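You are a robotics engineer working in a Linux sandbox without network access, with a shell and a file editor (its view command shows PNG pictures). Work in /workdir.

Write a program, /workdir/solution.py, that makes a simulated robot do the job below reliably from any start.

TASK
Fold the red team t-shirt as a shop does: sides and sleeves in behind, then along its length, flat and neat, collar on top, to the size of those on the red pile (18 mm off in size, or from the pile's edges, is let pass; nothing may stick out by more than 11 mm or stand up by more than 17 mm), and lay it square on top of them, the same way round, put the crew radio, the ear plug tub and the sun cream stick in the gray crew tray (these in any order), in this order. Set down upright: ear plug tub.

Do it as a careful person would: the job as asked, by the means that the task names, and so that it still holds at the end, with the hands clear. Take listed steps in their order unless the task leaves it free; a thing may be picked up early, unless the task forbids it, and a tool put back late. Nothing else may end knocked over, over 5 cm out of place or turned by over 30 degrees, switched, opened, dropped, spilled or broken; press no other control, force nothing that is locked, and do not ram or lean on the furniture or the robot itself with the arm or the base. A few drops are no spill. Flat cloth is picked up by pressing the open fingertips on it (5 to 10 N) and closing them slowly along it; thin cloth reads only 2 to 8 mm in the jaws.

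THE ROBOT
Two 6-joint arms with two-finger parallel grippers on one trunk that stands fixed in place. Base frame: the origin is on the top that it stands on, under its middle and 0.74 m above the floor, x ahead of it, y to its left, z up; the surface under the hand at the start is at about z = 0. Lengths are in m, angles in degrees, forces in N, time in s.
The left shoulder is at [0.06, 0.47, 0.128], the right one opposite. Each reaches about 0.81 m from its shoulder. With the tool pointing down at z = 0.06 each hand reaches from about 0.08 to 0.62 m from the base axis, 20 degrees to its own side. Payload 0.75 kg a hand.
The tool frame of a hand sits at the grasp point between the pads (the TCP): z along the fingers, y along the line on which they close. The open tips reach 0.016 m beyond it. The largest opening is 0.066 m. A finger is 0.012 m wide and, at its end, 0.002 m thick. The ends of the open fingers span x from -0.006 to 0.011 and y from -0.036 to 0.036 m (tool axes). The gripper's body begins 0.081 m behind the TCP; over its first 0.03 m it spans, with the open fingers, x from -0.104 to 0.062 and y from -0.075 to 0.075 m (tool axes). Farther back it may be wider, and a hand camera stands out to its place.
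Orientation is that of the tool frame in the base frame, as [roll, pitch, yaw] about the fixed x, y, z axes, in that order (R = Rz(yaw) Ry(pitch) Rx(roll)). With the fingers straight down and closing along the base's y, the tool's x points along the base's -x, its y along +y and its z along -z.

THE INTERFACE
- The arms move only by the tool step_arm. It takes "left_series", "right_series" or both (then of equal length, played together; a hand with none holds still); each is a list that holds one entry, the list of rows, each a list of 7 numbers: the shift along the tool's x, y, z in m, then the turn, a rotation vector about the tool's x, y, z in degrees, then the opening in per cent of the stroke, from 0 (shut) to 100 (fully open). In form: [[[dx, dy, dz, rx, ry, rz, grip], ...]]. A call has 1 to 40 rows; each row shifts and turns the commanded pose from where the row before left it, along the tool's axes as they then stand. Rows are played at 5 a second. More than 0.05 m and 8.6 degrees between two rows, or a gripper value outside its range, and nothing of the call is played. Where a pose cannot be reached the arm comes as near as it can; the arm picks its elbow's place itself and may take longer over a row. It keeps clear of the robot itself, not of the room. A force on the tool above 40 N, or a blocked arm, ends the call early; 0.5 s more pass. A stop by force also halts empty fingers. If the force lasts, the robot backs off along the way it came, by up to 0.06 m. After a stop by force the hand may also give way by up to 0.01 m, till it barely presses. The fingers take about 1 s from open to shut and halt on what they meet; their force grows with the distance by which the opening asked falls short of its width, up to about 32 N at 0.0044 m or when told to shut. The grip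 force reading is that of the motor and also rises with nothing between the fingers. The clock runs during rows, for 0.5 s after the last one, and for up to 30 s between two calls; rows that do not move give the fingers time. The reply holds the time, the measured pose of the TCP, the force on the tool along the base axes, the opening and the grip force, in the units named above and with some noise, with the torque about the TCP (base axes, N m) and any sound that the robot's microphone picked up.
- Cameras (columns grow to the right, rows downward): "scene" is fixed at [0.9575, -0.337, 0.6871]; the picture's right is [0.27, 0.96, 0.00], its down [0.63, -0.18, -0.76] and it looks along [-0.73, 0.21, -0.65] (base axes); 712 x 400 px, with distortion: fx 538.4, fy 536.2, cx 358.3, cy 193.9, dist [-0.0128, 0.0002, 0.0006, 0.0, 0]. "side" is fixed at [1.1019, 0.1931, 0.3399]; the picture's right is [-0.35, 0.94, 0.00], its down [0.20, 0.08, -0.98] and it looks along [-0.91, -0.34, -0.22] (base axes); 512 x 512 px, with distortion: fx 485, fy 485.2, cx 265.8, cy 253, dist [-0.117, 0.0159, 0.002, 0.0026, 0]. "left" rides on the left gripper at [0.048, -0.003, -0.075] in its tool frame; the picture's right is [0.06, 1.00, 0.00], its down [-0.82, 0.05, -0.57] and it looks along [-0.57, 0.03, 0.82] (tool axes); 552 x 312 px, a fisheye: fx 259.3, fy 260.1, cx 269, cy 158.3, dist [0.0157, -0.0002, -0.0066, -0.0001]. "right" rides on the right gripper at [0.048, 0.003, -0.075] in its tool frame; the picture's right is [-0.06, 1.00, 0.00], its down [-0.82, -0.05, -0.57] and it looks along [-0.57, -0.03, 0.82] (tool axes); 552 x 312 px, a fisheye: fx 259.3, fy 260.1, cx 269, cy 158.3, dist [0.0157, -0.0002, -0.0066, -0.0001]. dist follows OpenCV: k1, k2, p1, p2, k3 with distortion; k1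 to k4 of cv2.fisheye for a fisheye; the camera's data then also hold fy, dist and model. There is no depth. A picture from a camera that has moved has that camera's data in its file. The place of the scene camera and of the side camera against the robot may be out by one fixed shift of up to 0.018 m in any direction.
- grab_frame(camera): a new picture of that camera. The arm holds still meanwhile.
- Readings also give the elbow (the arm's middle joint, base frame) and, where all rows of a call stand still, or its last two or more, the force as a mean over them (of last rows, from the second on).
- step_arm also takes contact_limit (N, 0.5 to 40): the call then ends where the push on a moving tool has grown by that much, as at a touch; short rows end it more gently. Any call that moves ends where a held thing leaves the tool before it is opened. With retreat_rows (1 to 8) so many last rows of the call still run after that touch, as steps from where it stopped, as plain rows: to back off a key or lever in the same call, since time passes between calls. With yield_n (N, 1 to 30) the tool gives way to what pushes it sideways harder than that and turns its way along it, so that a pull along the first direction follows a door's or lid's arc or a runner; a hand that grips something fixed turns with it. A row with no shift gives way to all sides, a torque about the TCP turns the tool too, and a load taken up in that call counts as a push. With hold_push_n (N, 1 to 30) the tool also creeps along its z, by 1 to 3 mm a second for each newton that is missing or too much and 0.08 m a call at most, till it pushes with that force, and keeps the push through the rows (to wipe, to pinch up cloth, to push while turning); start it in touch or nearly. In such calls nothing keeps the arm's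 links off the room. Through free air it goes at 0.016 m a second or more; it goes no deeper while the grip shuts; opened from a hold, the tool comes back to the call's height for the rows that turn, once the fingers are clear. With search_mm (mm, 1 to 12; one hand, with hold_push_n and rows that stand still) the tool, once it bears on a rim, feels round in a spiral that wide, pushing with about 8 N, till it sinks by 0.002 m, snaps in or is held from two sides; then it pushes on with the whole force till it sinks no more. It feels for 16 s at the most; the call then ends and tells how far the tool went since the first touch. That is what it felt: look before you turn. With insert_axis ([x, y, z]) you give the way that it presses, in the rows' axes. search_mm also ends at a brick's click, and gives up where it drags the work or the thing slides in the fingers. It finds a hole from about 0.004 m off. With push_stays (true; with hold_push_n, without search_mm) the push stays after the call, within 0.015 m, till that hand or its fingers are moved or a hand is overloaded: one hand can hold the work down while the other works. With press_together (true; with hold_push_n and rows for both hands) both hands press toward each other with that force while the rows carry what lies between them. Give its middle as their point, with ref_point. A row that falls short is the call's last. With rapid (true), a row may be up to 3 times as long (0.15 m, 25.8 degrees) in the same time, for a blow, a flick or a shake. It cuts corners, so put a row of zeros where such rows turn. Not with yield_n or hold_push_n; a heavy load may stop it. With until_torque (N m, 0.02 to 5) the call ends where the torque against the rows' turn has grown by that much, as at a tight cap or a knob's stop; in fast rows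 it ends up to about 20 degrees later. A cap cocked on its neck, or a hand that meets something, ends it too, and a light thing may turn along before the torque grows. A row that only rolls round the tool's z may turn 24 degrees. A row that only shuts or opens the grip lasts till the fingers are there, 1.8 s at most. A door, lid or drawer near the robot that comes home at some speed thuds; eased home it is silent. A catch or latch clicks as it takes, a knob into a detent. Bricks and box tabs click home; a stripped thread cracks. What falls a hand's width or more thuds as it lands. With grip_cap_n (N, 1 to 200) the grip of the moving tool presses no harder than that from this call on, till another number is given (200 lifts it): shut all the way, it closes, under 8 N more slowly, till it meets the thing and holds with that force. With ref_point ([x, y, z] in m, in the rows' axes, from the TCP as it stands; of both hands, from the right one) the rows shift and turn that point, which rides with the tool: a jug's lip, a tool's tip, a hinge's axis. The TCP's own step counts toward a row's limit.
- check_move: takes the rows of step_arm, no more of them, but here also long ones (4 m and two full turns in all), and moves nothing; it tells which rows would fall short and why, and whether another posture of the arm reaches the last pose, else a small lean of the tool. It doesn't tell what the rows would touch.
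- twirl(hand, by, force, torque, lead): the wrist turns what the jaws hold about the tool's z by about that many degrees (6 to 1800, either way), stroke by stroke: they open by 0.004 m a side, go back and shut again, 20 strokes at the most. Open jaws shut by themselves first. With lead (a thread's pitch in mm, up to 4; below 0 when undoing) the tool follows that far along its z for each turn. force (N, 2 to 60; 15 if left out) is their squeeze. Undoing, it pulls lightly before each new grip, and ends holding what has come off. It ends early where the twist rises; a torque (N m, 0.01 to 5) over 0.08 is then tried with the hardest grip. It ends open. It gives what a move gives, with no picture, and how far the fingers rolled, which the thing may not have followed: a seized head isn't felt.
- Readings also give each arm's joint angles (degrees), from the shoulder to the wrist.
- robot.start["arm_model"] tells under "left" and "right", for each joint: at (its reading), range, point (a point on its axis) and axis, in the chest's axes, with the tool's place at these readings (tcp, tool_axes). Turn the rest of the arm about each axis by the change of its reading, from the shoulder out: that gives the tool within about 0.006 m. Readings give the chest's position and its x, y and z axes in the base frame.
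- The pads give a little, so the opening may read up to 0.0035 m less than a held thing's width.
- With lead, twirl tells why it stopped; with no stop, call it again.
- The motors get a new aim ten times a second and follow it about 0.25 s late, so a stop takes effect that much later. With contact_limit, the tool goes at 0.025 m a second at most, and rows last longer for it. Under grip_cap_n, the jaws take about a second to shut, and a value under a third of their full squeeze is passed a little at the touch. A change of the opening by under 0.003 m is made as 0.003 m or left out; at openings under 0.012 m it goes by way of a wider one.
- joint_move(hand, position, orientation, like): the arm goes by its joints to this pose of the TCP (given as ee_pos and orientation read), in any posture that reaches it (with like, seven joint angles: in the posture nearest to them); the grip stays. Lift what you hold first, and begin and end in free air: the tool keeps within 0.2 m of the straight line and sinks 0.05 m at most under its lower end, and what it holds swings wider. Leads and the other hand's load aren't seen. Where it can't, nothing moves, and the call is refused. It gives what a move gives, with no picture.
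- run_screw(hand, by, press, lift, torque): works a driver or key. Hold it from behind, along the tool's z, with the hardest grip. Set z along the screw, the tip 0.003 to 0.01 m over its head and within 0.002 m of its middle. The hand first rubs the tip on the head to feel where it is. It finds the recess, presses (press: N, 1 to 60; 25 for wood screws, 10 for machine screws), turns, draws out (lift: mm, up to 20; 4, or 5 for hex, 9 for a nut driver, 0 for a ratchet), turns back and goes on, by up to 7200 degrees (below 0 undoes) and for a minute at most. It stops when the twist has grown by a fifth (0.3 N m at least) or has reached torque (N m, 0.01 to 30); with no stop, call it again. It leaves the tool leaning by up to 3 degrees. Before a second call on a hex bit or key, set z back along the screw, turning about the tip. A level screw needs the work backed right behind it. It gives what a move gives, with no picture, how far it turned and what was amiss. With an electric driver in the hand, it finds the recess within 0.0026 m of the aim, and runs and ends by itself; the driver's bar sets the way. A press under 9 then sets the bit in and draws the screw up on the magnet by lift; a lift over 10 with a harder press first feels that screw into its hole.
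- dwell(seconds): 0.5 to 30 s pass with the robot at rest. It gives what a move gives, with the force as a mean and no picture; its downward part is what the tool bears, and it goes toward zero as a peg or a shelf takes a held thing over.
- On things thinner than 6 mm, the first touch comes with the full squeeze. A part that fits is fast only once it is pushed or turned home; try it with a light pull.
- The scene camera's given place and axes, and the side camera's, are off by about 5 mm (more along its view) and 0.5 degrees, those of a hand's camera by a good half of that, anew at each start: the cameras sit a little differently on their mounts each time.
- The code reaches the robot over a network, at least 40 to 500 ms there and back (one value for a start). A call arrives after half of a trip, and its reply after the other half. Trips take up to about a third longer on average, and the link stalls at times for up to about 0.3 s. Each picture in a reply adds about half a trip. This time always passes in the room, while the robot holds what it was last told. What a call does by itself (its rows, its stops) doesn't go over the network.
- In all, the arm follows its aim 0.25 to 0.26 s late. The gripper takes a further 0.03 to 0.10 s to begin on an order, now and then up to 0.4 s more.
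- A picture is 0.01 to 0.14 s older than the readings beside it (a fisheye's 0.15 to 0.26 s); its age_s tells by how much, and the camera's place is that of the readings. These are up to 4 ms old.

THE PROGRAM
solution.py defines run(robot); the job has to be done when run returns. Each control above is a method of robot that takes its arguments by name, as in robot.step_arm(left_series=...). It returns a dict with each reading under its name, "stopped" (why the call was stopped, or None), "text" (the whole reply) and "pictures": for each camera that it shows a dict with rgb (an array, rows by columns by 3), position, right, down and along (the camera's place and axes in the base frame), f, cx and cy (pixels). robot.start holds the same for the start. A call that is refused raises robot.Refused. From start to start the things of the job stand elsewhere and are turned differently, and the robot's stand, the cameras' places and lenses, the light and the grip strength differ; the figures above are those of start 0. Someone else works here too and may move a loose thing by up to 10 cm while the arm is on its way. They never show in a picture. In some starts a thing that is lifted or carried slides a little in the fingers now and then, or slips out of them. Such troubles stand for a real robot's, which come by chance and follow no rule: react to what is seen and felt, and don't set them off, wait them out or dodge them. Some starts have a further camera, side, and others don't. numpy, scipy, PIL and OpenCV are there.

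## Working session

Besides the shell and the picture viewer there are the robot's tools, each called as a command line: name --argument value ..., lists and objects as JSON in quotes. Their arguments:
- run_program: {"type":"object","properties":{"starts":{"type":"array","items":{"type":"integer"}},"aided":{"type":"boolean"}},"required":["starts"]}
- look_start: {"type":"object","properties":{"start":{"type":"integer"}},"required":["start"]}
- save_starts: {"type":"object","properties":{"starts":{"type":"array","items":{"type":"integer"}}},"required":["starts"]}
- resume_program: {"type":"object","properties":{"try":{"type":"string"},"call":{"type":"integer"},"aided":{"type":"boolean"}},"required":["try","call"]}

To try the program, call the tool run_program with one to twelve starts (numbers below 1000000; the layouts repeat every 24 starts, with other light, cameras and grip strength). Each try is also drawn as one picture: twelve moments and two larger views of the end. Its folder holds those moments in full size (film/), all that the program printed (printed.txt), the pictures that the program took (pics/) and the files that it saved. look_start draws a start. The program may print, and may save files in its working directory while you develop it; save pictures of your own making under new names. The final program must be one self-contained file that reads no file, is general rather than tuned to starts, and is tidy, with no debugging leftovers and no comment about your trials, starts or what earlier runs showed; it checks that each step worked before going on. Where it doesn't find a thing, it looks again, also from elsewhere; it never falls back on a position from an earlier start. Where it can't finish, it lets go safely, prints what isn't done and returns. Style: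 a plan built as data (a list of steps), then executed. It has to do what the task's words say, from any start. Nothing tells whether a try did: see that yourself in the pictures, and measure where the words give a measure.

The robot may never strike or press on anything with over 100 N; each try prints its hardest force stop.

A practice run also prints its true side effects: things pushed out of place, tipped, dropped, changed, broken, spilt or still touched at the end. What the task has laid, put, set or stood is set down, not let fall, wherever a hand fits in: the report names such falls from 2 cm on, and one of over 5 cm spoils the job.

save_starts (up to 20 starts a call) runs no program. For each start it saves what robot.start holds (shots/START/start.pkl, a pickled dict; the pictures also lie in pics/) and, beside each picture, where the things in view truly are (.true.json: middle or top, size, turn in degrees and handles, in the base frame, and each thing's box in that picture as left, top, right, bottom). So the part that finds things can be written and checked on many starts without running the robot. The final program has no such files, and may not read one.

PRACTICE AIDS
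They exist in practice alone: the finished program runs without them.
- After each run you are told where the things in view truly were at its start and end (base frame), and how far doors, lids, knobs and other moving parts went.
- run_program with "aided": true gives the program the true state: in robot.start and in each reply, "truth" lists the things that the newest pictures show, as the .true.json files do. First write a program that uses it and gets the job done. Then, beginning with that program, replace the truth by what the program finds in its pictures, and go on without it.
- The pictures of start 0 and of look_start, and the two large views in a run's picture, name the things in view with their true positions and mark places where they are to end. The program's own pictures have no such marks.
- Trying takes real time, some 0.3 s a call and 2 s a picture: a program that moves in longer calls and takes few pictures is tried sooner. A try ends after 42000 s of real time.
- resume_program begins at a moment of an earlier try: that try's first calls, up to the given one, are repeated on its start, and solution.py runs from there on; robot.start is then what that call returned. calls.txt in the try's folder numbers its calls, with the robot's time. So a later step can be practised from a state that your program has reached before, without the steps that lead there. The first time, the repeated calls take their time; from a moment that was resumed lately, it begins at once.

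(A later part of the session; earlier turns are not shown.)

View /workdir/view/a.png

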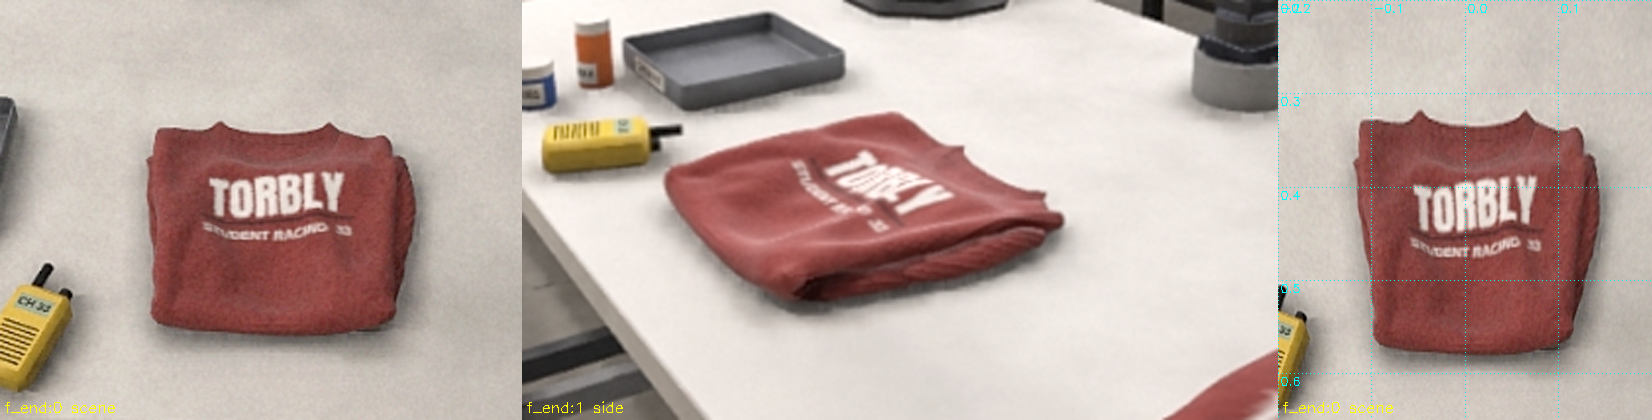

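```bash
cd /workdir && ls -la . src dev runs && cat src/00_head.py src/10_geometry.py src/20_arm.py
```

```text
.:
total 80
drwxr-xr-x 10 agent agent  4096 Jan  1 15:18 .
drwxr-xr-x 22 root  root   4096 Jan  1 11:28 ..
drwxr-xr-x  2 agent agent  4096 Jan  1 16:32 __pycache__
drwxr-xr-x  2 agent agent  4096 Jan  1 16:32 dev
drwxr-xr-x  2 agent agent  4096 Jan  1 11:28 pics
drwxr-xr-x 22 agent agent  4096 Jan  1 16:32 runs
drwxr-xr-x 26 agent agent  4096 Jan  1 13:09 shots
-rw-r--r--  1 agent agent 34033 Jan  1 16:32 solution.py
drwxr-xr-x  2 agent agent  4096 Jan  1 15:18 src
drwxr-xr-x  3 agent agent  4096 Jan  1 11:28 start0
drwxr-xr-x  2 agent agent  4096 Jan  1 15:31 view

dev:
total 716
drwxr-xr-x  2 agent agent   4096 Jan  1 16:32 .
drwxr-xr-x 10 agent agent   4096 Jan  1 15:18 ..
-rw-r--r--  1 agent agent    639 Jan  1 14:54 a1.py
-rw-r--r--  1 agent agent   2042 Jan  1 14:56 a2.py
-rw-r--r--  1 agent agent 586748 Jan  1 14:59 a3.pkl
-rw-r--r--  1 agent agent   1967 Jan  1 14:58 a3.py
-rw-r--r--  1 agent agent   2453 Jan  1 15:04 a4.py
-rw-r--r--  1 agent agent   1062 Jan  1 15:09 a5.py
-rw-r--r--  1 agent agent   2482 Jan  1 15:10 a6.py
-rw-r--r--  1 agent agent   2491 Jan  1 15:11 a7.py
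-rw-r--r--  1 agent agent   3241 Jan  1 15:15 a8.py
-rwxr-xr-x  1 agent agent    341 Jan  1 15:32 b.sh
-rw-r--r--  1 agent agent   4120 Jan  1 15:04 cam.py
-rw-r--r--  1 agent agent   2028 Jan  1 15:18 dbg.py
-rw-r--r--  1 agent agent   1285 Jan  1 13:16 e1.py
-rw-r--r--  1 agent agent    353 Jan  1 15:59 e10.py
-rw-r--r--  1 agent agent    318 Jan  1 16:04 e11.py
-rw-r--r--  1 agent agent    331 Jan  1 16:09 e12.py
-rw-r--r--  1 agent agent    532 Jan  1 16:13 e13.py
-rw-r--r--  1 agent agent    553 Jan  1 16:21 e14.py
-rw-r--r--  1 agent agent    397 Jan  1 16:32 e15.py
-rw-r--r--  1 agent agent   3317 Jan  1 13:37 e2.py
-rw-r--r--  1 agent agent    590 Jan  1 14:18 e3.py
-rw-r--r--  1 agent agent   1605 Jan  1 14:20 e4.py
-rw-r--r--  1 agent agent    943 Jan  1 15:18 e5.py
-rw-r--r--  1 agent agent   3549 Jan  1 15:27 e6.py
-rw-r--r--  1 agent agent    295 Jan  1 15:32 e7.py
-rw-r--r--  1 agent agent    298 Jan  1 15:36 e8.py
-rw-r--r--  1 agent agent    274 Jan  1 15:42 e9.py
-rw-r--r--  1 agent agent   7137 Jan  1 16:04 fold_common.py
-rw-r--r--  1 agent agent   1137 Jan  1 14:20 kin.py
-rw-r--r--  1 agent agent   3771 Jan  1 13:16 lib0.py
-rw-r--r--  1 agent agent    804 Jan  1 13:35 mont.py
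-rw-r--r--  1 agent agent   1442 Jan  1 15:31 sv.py

runs:
total 88
drwxr-xr-x 22 agent agent 4096 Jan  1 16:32 .
drwxr-xr-x 10 agent agent 4096 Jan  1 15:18 ..
drwxr-xr-x  3 agent agent 4096 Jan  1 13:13 003_start19
drwxr-xr-x  4 agent agent 4096 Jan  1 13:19 004_start19
drwxr-xr-x  4 agent agent 4096 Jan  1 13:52 005_start15
drwxr-xr-x  4 agent agent 4096 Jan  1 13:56 005_start6
drwxr-xr-x  4 agent agent 4096 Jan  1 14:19 006_start15
drwxr-xr-x  4 agent agent 4096 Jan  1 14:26 007_start10
drwxr-xr-x  4 agent agent 4096 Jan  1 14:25 007_start15
drwxr-xr-x  4 agent agent 4096 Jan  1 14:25 007_start2
drwxr-xr-x  4 agent agent 4096 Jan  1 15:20 008_start15
drwxr-xr-x  4 agent agent 4096 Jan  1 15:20 008_start2
drwxr-xr-x  4 agent agent 4096 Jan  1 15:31 009_start15
drwxr-xr-x  4 agent agent 4096 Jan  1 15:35 010_start15
drwxr-xr-x  4 agent agent 4096 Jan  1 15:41 011_start15
drwxr-xr-x  4 agent agent 4096 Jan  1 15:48 012_start15
drwxr-xr-x  4 agent agent 4096 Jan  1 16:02 013_start15
drwxr-xr-x  4 agent agent 4096 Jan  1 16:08 014_start15
drwxr-xr-x  4 agent agent 4096 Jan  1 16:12 015_start15
drwxr-xr-x  4 agent agent 4096 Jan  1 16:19 016_start15
drwxr-xr-x  4 agent agent 4096 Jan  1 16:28 017_start15
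drwxr-xr-x  4 agent agent 4096 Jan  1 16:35 018_start15

src:
total 44
drwxr-xr-x  2 agent agent 4096 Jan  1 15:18 .
drwxr-xr-x 10 agent agent 4096 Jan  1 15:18 ..
-rw-r--r--  1 agent agent  376 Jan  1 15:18 00_head.py
-rw-r--r--  1 agent agent 2557 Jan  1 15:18 10_geometry.py
-rw-r--r--  1 agent agent 9223 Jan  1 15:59 20_arm.py
-rw-r--r--  1 agent agent 5339 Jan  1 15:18 30_vision.py
-rw-r--r--  1 agent agent 4905 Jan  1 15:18 40_calibrate.py
"""Fold the team t-shirt, lay it on the pile and put the crew's things in the tray."""
from collections import namedtuple
from dataclasses import dataclass

import cv2
import numpy as np
from scipy import ndimage
from scipy.spatial.transform import Rotation

HANDS = ("left", "right")
UP = np.array([0.0, 0.0, 1.0])


class Failed(Exception):
    """A step did not work."""


# ---------------------------------------------------------------- geometry

def turn(vector):
    """Rotation matrix of a rotation vector in degrees."""
    return cv2.Rodrigues(np.radians(np.asarray(vector, float)))[0]


def turn_of(matrix):
    """Rotation vector in degrees of a rotation matrix."""
    return Rotation.from_matrix(matrix).as_rotvec(degrees=True)


def heading(yaw):
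    """Level unit vector that points yaw degrees to the left of straight ahead."""
    return np.array([np.cos(np.radians(yaw)), np.sin(np.radians(yaw)), 0.0])


def unit(vector):
    return vector / (np.linalg.norm(vector, axis=-1, keepdims=True) + 1e-12)


def tool_axes(yaw=0.0, lean=0.0, roll=0.0):
    """Fingers down and the camera facing yaw; the tips lean ahead of it and roll to its left."""
    return turn(UP * yaw) @ turn([roll, 0, 0]) @ turn([0, -lean, 0]) @ np.diag([-1.0, 1.0, -1.0])


@dataclass
class Frame:
    """A place and a direction on the table: u runs along yaw, v to its left."""
    x: float
    y: float
    yaw: float

    def at(self, u, v, z=0.0):
        return np.array([self.x, self.y, z]) + u * heading(self.yaw) + v * heading(self.yaw + 90)

    def to_table(self, points):
        return np.asarray(points) @ turn(UP * self.yaw)[:2, :2].T + [self.x, self.y]

    def to_own(self, points):
        return (np.asarray(points)[..., :2] - [self.x, self.y]) @ turn(UP * self.yaw)[:2, :2]


def nearest_side(points, polygon):
    """For each point the index of the polygon's nearest side and the distance to it."""
    sides = np.roll(polygon, -1, 0) - polygon
    offsets = points[:, None] - polygon[None]
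    along = np.clip((offsets * sides).sum(-1) / (sides ** 2).sum(-1), 0, 1)
    distances = np.linalg.norm(offsets - along[..., None] * sides, axis=-1)
    return distances.argmin(1), distances.min(1)


def robust_fit(residuals_for, start, spread, scales):
    """Gauss-Newton fit with a Cauchy loss, held to start by a prior of the given spread.

    residuals_for(x) pairs up the data at x and returns the residual function for these pairs.
    """
    x, spread = np.array(start, float), np.asarray(spread, float)
    for scale in scales:
        residuals = residuals_for(x)
        r = residuals(x)
        jacobian = np.stack([(residuals(x + step) - r) * 1e3 for step in np.diag(spread * 1e-3)], 1)
        weighted = jacobian.T / (1 + (r / scale) ** 2) / max(scale, 1.0) ** 2
        x -= spread * np.linalg.solve(weighted @ jacobian + np.eye(len(x)), weighted @ r + (x - start) / spread)
    return x, residuals_for(x)(x)


# ---------------------------------------------------------------- arms

UPPER_ARM, ELBOW_OFFSET, FOREARM, HAND = 0.306, 11.31, 0.300, 0.200
TIP = 0.016                     # fingertips beyond the TCP
STROKE = 0.066
WRIST_REACH = 0.590             # from the shoulder, short of a stretched arm
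ROW_TIME, ROW_SHIFT, ROW_TURN, ROWS_PER_CALL = 0.2, 0.049, 8.4, 40

# Where a hand is to be: the point between the fingertips, the tool's axes, the opening.
Pose = namedtuple("Pose", "tip axes opening", defaults=(None, None, None))


class Arm:
    """One arm: its kinematics, the errors of its readings, and the sag and friction of its joints."""

    # Joint offsets (degrees), shift of the base, shift and turn of the camera on its mount.
    ERROR_SPREAD = np.array([0.7, 0.4, 0.5, 2, 2, 4, 0.005, 0.002, 0.002, 0.002, 0.002, 0.002, 0.3, 0.3, 0.3])

    def __init__(self, name):
        self.name = name
        self.side = 1 if name == "left" else -1
        self.shoulder = np.array([0.06, 0.47 * self.side, 0.128])
        self.errors = np.zeros(len(self.ERROR_SPREAD))
        self.aim = None             # the TCP pose that the robot was last told
        self.pose = None            # the true pose that this aim is meant to give
        self.trend = np.zeros(6)    # the way in which each joint last moved, -1 to 1

    def forward(self, q):
        """TCP and tool axes for joint angles in degrees."""
        waist = turn(UP * q[0])
        forearm = waist @ turn([0, q[1] + q[2], 0])
        axes = forearm @ turn(UP * q[3]) @ turn([0, q[4], 0]) @ turn(UP * q[5])
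        upper = waist @ turn([0, q[1] + ELBOW_OFFSET, 0])
        return self.shoulder + UPPER_ARM * upper[:, 2] + FOREARM * forearm[:, 2] + HAND * axes[:, 2], axes

    def inverse(self, tcp, axes):
        wrist = tcp - HAND * axes[:, 2] - self.shoulder
        bend = np.arccos(np.clip((wrist @ wrist - UPPER_ARM ** 2 - FOREARM ** 2) / (2 * UPPER_ARM * FOREARM), -1, 1))
        upper = (np.arctan2(np.hypot(*wrist[:2]), wrist[2])
                 - np.arctan2(FOREARM * np.sin(bend), UPPER_ARM + FOREARM * np.cos(bend)))
        waist, upper, bend = np.degrees([np.arctan2(wrist[1], wrist[0]), upper, bend])
        m = (turn(UP * waist) @ turn([0, upper + bend, 0])).T @ axes
        wrist_angles = np.arctan2(m[1, 2], m[0, 2]), np.arccos(np.clip(m[2, 2], -1, 1)), np.arctan2(m[2, 1], -m[2, 0])
        return np.array([waist, upper - ELBOW_OFFSET, bend + ELBOW_OFFSET, *np.degrees(wrist_angles)])

    def read(self, reply):
        """TCP and tool axes as the motors tell them."""
        return (np.array(reply[self.name + "_ee_pos"]),
                Rotation.from_euler("xyz", reply[self.name + "_orientation"], degrees=True).as_matrix())

    def true_tcp(self, q, errors=None):
        errors = self.errors if errors is None else errors
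        tcp, axes = self.forward(q + errors[:6])
        return tcp + errors[6:9], axes

    def true_pose(self, reply):
        tcp, axes = self.true_tcp(self.inverse(*self.read(reply)))
        return Pose(tcp + TIP * axes[:, 2], axes, reply[self.name + "_width"])

    def joints_for(self, pose):
        return self.inverse(pose.tip - TIP * pose.axes[:, 2] - self.errors[6:9], pose.axes) - self.errors[:6]

    def stretch(self, tip, axes):
        return np.linalg.norm(tip - (TIP + HAND) * axes[:, 2] - self.errors[6:9] - self.shoulder)

    def within_reach(self, pose):
        """The pose, tilted about the fingertips just as far as it takes to reach it."""
        axes, outward = pose.axes, unit(pose.tip - self.shoulder)
        for _ in range(360):
            if self.stretch(pose.tip, axes) <= WRIST_REACH:
                return pose._replace(axes=axes)
            axes = turn(0.25 * unit(np.cross(axes[:, 2], outward))) @ axes
        raise Failed(f"the {self.name} hand cannot reach {np.round(pose.tip, 2)}")

    def aim_for(self, q):
        """The TCP pose to command so that the joints come to rest at q despite sag and friction."""
        upper, forearm = np.sin(np.radians([q[1] + ELBOW_OFFSET, q[1] + q[2]]))
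        direction = self.forward(q)[1][:, 2]
        ahead, aside = direction @ heading(q[0]), direction @ heading(q[0] + 90)
        sag = np.array([0, 0.16 + 0.8 * upper + 0.63 * forearm + 0.18 * ahead, 0.28 * forearm + 0.2 * ahead,
                        -0.45 * aside * forearm, 0, 0])
        friction = np.array([0.07, 0.12 + 0.5 * abs(sag[1]), 0.28 + 0.3 * abs(sag[2]), 0.13, 0.18, 0.14])
        return self.forward(q - sag + friction * self.trend)

    def row_to(self, pose, stride=1):
        """The step_arm row that leads to pose; the arm's state is carried on to it."""
        q = self.joints_for(pose)
        self.trend = np.clip(self.trend + (q - self.joints_for(self.pose)) / 0.1, -1, 1)
        tcp, axes = self.aim_for(q)
        shift, rotation = self.aim[1].T @ (tcp - self.aim[0]), turn_of(self.aim[1].T @ axes)
        shift *= min(1.0, stride * ROW_SHIFT / (np.linalg.norm(shift) + 1e-12))
        rotation *= min(1.0, stride * ROW_TURN / (np.linalg.norm(rotation) + 1e-12))
        self.aim, self.pose = (self.aim[0] + self.aim[1] @ shift, self.aim[1] @ turn(rotation)), pose
        return [float(value) for value in (*shift, *rotation, np.clip(100 * pose.opening / STROKE, 0, 100))]


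def between(a, b, share):
    return Pose(a.tip + share * (b.tip - a.tip), a.axes @ turn(share * turn_of(a.axes.T @ b.axes)), b.opening)


class Rig:
    """The robot, moved by true fingertip poses in the base frame."""

    def __init__(self, robot):
        self.robot = robot
        self.reply = robot.start
        self.arms = {name: Arm(name) for name in HANDS}
        self.scene_errors = np.zeros(6)
        for arm in self.arms.values():
            self.take_reading_as_aim(arm)

    def take_reading_as_aim(self, arm):
        opening = arm.pose.opening if arm.pose else self.width(arm.name)
        arm.aim, arm.trend = arm.read(self.reply), np.zeros(6)
        arm.pose = arm.true_pose(self.reply)._replace(opening=opening)

    def where(self, hand):
        return self.arms[hand].true_pose(self.reply)

    def width(self, hand):
        return self.reply[hand + "_width"]

    def jump(self, hand, pose):
        """Go through free air by the joints, which also makes the commanded pose known exactly."""
        arm = self.arms[hand]
        tcp, axes = arm.forward(arm.joints_for(pose))
        angles = Rotation.from_matrix(axes).as_euler("xyz", degrees=True)
        self.reply = self.robot.joint_move(hand=hand, position=tcp.tolist(), orientation=angles.tolist())
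        arm.aim, arm.pose, arm.trend = (tcp, axes), pose._replace(opening=arm.pose.opening), np.zeros(6)
        if self.reply["stopped"]:
            self.take_reading_as_aim(arm)
            raise Failed(f"the {hand} arm was stopped: {self.reply['stopped']}")

    def route(self, ways, speed=0.15, turn_speed=35.0, rest=0, start=None):
        """One pose a row for each hand, straight from way point to way point, the hands in step.

        What a way point leaves out stays as it was.
        """
        rows = {hand: [start[hand][-1] if start else self.arms[hand].pose] for hand in ways}
        for points in zip(*ways.values()):
            legs = {hand: (rows[hand][-1], Pose(*(old if new is None else new
                                                  for old, new in zip(rows[hand][-1], point))))
                    for hand, point in zip(ways, points)}
            seconds = max(max(np.linalg.norm(b.tip - a.tip) / speed,
                              np.linalg.norm(turn_of(a.axes.T @ b.axes)) / turn_speed) for a, b in legs.values())
            count = max(1, int(np.ceil(seconds / ROW_TIME - 0.01)))
            for hand, (a, b) in legs.items():
                rows[hand] += [between(a, b, (i + 1) / count) for i in range(count)]
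        return {hand: (start[hand] if start else []) + poses[1:] + poses[-1:] * rest for hand, poses in rows.items()}

    def play(self, rows, **options):
        """Play one pose a row. Returns why the robot stopped, or None."""
        rows = {hand: [self.arms[hand].within_reach(pose) for pose in poses] for hand, poses in rows.items()}
        for first in range(0, len(next(iter(rows.values()))), ROWS_PER_CALL):
            series = {hand + "_series": [[self.arms[hand].row_to(pose, 3 if options.get("rapid") else 1)
                                          for pose in poses[first:first + ROWS_PER_CALL]]]
                      for hand, poses in rows.items()}
            self.reply = self.robot.step_arm(**series, **options)
            stopped = self.reply["stopped"] or ("out of reach" if "out of reach" in self.reply["text"] else None)
            if stopped:
                for hand in rows:
                    self.take_reading_as_aim(self.arms[hand])
                return stopped
        return None

    def run(self, rows, **options):
        stopped = self.play(rows, **options)
        if stopped:
            raise Failed(f"the move ended early: {stopped}")

    def move(self, ways, **pace):
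        self.run(self.route(ways, **pace))

    def look(self, camera):
        picture = self.robot.grab_frame(camera=camera)["pictures"][camera]
        return View(self, camera, picture)
```

```bash
cd /workdir && cat src/30_vision.py src/40_calibrate.py
```

```text
# ---------------------------------------------------------------- pictures

class View:
    """A picture with its camera, whose place is corrected by what is known of the errors."""

    def __init__(self, rig, camera, picture):
        self.rig, self.camera, self.picture = rig, camera, picture
        self.rgb = cv2.GaussianBlur(picture["rgb"].astype(np.float32), (0, 0), 0.8)
        self.given = (np.asarray(picture["position"], float),
                      np.column_stack([picture["right"], picture["down"], picture["along"]]))
        if camera in HANDS:
            arm = rig.arms[camera]
            tcp, axes = arm.read(rig.reply)
            self.joints = arm.inverse(tcp, axes)
            self.given = axes.T @ (self.given[0] - tcp), axes.T @ self.given[1]
        self.focal = np.array([picture["f"], picture.get("fy", picture["f"])])
        self.centre = np.array([picture["cx"], picture["cy"]])
        self.lens = np.asarray(picture.get("dist", np.zeros(5)), float)
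        self.fisheye = picture.get("model") == "fisheye"

    def place(self, errors=None):
        """The camera's true position and axes."""
        position, axes = self.given
        if self.camera not in HANDS:
            errors = self.rig.scene_errors if errors is None else errors
            return position + errors[:3], axes @ turn(errors[3:])
        arm = self.rig.arms[self.camera]
        errors = arm.errors if errors is None else errors
        tcp, tool = arm.true_tcp(self.joints, errors)
        return tcp + tool @ (position + errors[9:12]), tool @ turn(errors[12:15]) @ axes

    def rays(self, pixels):
        """Unit rays through pixels, in the camera's axes."""
        flat = (np.asarray(pixels, float).reshape(-1, 2) - self.centre) / self.focal
        if not len(flat):
            return np.zeros((0, 3))
        if not self.fisheye:
            flat = cv2.undistortPoints(flat[:, None], np.eye(3), self.lens)[:, 0]
            return unit(np.c_[flat, np.ones(len(flat))])
        angle = radius = np.linalg.norm(flat, axis=1)
        for _ in range(6):
            angle = radius / np.polyval([*self.lens[3::-1], 1], angle ** 2)
        return np.c_[unit(flat) * np.sin(angle)[:, None], np.cos(angle)]

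    def pixels(self, points):
        """Pixels of points in the base frame; far outside the picture for those behind the camera."""
        position, axes = self.place()
        own = (np.asarray(points, float) - position) @ axes
        angle = np.arctan2(np.linalg.norm(own[..., :2], axis=-1), own[..., 2])[..., None]
        if self.fisheye:
            flat = unit(own[..., :2]) * angle * np.polyval([*self.lens[3::-1], 1], angle ** 2)
        else:
            k1, k2, p1, p2, k3 = self.lens
            a, b = np.moveaxis(own[..., :2] / np.maximum(own[..., 2:], 1e-3), -1, 0)
            r2 = a * a + b * b
            gain = np.polyval([k3, k2, k1, 1], r2)
            flat = np.stack([a * gain + 2 * p1 * a * b + p2 * (r2 + 2 * a * a),
                             b * gain + 2 * p2 * a * b + p1 * (r2 + 2 * b * b)], -1)
        return np.where(angle < (1.3 if self.fisheye else 0.85), flat * self.focal + self.centre, -1e4)

    def on_level(self, rays, z, errors=None):
        """Where rays meet the level z."""
        position, axes = self.place(errors)
        rays = rays @ axes.T
        return position[:2] + rays[:, :2] * ((z - position[2]) / np.minimum(rays[:, 2], -0.02))[:, None]

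    def sample(self, image, points):
        """Values of an image of this view at points of the base frame; 0 outside it."""
        pixels = self.pixels(points).astype(np.float32)
        return cv2.remap(image.astype(np.float32), pixels[..., 0], pixels[..., 1], cv2.INTER_LINEAR)

    def red(self):
        r, g, b = np.moveaxis(self.rgb, -1, 0)
        return ndimage.binary_opening((r - g > 0.2 * (r + g + 20)) & (r > 35) & (g - b < 0.25 * (r - g)))

    def pale(self):
        return (self.rgb.min(-1) > 75) & (self.rgb.min(-1) > 0.75 * self.rgb.max(-1))

    def cloth_edge(self):
        """Pixels, to a fraction, where red cloth ends against the pale table."""
        mask = ndimage.binary_fill_holes(self.red())
        contours = cv2.findContours(mask.astype(np.uint8), cv2.RETR_EXTERNAL, cv2.CHAIN_APPROX_NONE)[0]
        pixels = np.vstack([np.zeros((0, 2), int)] + [c[:, 0] for c in contours if len(c) > 60])
        slope = np.gradient(cv2.GaussianBlur(mask.astype(np.float32), (0, 0), 2.0))
        outward = -unit(np.stack(slope[::-1], -1)[pixels[:, 1], pixels[:, 0]])
        steps = np.arange(-5, 6.01, 0.25)
        across = pixels[:, None] + steps[:, None] * outward[:, None]
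        green = ndimage.map_coordinates(self.rgb[..., 1], [across[..., 1], across[..., 0]], order=1)
        inside, outside = green[:, :8], green[:, -10:]
        clear = ((outside.mean(1) > np.maximum(70, 1.7 * inside.mean(1))) & (inside.min(1) > 0)
                 & (outside.min(1) > 0.8 * outside.mean(1)))
        rise = np.gradient(green, axis=1)
        rise = np.maximum(rise - 0.5 * rise.max(1, keepdims=True), 0)
        return (pixels + outward * ((rise * steps).sum(1) / (rise.sum(1) + 1e-9))[:, None])[clear]


def table_grid(x_range, y_range, step, z):
    x, y = np.meshgrid(np.arange(*x_range, step), np.arange(*y_range, step), indexing="ij")
    return np.stack([x, y, np.full_like(x, z)], -1)


# ---------------------------------------------------------------- the open shirt, and calibration on it

# The shirt's pattern: u from the collar's tips to the hem, v across; one half, then mirrored.
HALF_PATTERN = np.array([(0.0175, 0), (0.0155, 0.0241), (0.0088, 0.0469), (0, 0.0573), (0.0125, 0.0705),
                         (0.0503, 0.1688), (0.1198, 0.2854), (0.2239, 0.2199), (0.2067, 0.182), (0.5036, 0.182)])
PATTERN = np.vstack([HALF_PATTERN, (HALF_PATTERN * [1, -1])[:0:-1]])
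SHIRT_LENGTH, SHIRT_HALF_WIDTH = HALF_PATTERN[-1]
CLOTH_Z = 0.003

# Looks at the open shirt for the left hand, mirrored for the right: u, v, height, yaw, lean, roll.
CALIBRATION_LOOKS = [(0.10, 0.14, 0.22, 0, -15, 0), (0.16, 0.20, 0.13, 35, 0, 0), (0.05, 0.06, 0.08, 0, 0, 0),
                     (0.16, 0.16, 0.12, -40, 0, 22), (0.26, 0.20, 0.17, -85, 0, 0), (0.36, 0.22, 0.10, -110, 10, 0),
                     (0.38, 0.16, 0.09, -20, 15, -20), (0.30, 0.14, 0.18, 10, 5, 0)]


def rest_pose(hand):
    return Pose(np.array([0.24, 0.36 if hand == "left" else -0.36, 0.24]), tool_axes(), STROKE)


def match_open_shirt(views):
    """The rough place of the open shirt, and the share of its pattern that is seen to be red."""
    step, corner = 0.005, np.array([-0.1, -0.7])
    grid = table_grid((corner[0], 0.9), (corner[1], 0.7), step, CLOTH_Z)
    evidence = np.clip(sum(view.sample(view.red() * 1.0 - view.pale(), grid) for view in views), -1, 1)
    best = (-np.inf, None)
    for yaw in range(-30, 31, 3):
        outline = Frame(0.15, 0.42, yaw).to_table(PATTERN) / step
        inside = cv2.fillPoly(np.zeros((155, 168), np.uint8), [np.round(outline[:, ::-1]).astype(np.int32)], 1)
        template = 2.0 * inside - cv2.dilate(inside, np.ones((9, 9), np.uint8))
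        scores = cv2.matchTemplate(evidence, template.astype(np.float32), cv2.TM_CCORR) / np.abs(template).sum()
        place = corner + step * np.array(np.unravel_index(scores.argmax(), scores.shape)) + [0.15, 0.42]
        best = max(best, (scores.max(), Frame(*place, yaw)), key=lambda pair: pair[0])
    return best[1], best[0]


def calibrate(rig, views, shirt):
    """Fit the shirt's place and the errors of both arms and the scene camera to the shirt's outline."""
    count = len(Arm.ERROR_SPREAD)
    share = {"left": slice(3, 3 + count), "right": slice(3 + count, 3 + 2 * count), "scene": slice(3 + 2 * count, None)}
    edges = [(view, view.rays(view.cloth_edge()[::4])) for view in views]

    def residuals_for(x):
        pairs = []
        for view, rays in edges:
            errors = x[share[view.camera]]
            own = Frame(*x[:3]).to_own(view.on_level(rays, CLOTH_Z, errors))
            side, distance = nearest_side(own, PATTERN)
            keep = (distance < 0.04) & (rays @ view.place(errors)[1][2] < -0.35)
            pairs.append((view, rays[keep], side[keep]))

        def residuals(x):
            corners = np.c_[Frame(*x[:3]).to_table(PATTERN), np.full(len(PATTERN), CLOTH_Z)]
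            out = []
            for view, rays, side in pairs:
                position, axes = view.place(x[share[view.camera]])
                planes = unit(np.cross(corners - position, np.roll(corners, -1, 0) - position)) @ axes
                out.append((rays * planes[side]).sum(1) * view.focal[0])
            return np.concatenate(out)
        return residuals

    spread = np.r_[0.05, 0.05, 5, Arm.ERROR_SPREAD, Arm.ERROR_SPREAD, [0.012] * 3, [0.5] * 3]
    start = np.r_[shirt.x, shirt.y, shirt.yaw, np.zeros(len(spread) - 3)]
    x, misfit = robust_fit(residuals_for, start, spread, [16, 16, 12, 8, 8, 6, 4, 4, 3, 2, 2, 1.5, 1, 1, 0.7, 0.7, 0.7])
    if len(misfit) < 400 or np.median(np.abs(misfit)) > 0.8:
        raise Failed("the shirt's outline does not fit the pictures")
    rig.scene_errors = x[share["scene"]]
    for arm in rig.arms.values():
        joints = arm.joints_for(arm.pose)
        arm.errors = x[share[arm.name]]
        tcp, axes = arm.true_tcp(joints)
        arm.pose = Pose(tcp + TIP * axes[:, 2], axes, arm.pose.opening)
    return Frame(*x[:3]), misfit


def find_open_shirt(rig):
    views = [rig.look("scene")]
    for hand, arm in rig.arms.items():
        rig.move({hand: [Pose(np.array([0.20, 0.18 * arm.side, 0.24]), tool_axes(-20 * arm.side, -10), STROKE)]}, rest=2)
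        views.append(rig.look(hand))
        rig.move({hand: [rest_pose(hand)]})
    shirt, score = match_open_shirt(views)
    if score < 0.5:
        raise Failed("the open shirt is not to be seen")
    for hand, arm in rig.arms.items():
        for u, v, z, yaw, lean, roll in CALIBRATION_LOOKS:
            axes = tool_axes(shirt.yaw + yaw * arm.side, lean, roll * arm.side)
            rig.move({hand: [Pose(shirt.at(u, v * arm.side, z), axes)]}, rest=2)
            views.append(rig.look(hand))
        rig.move({hand: [rest_pose(hand)]})
    return calibrate(rig, views, shirt) + (views, shirt, score)
```

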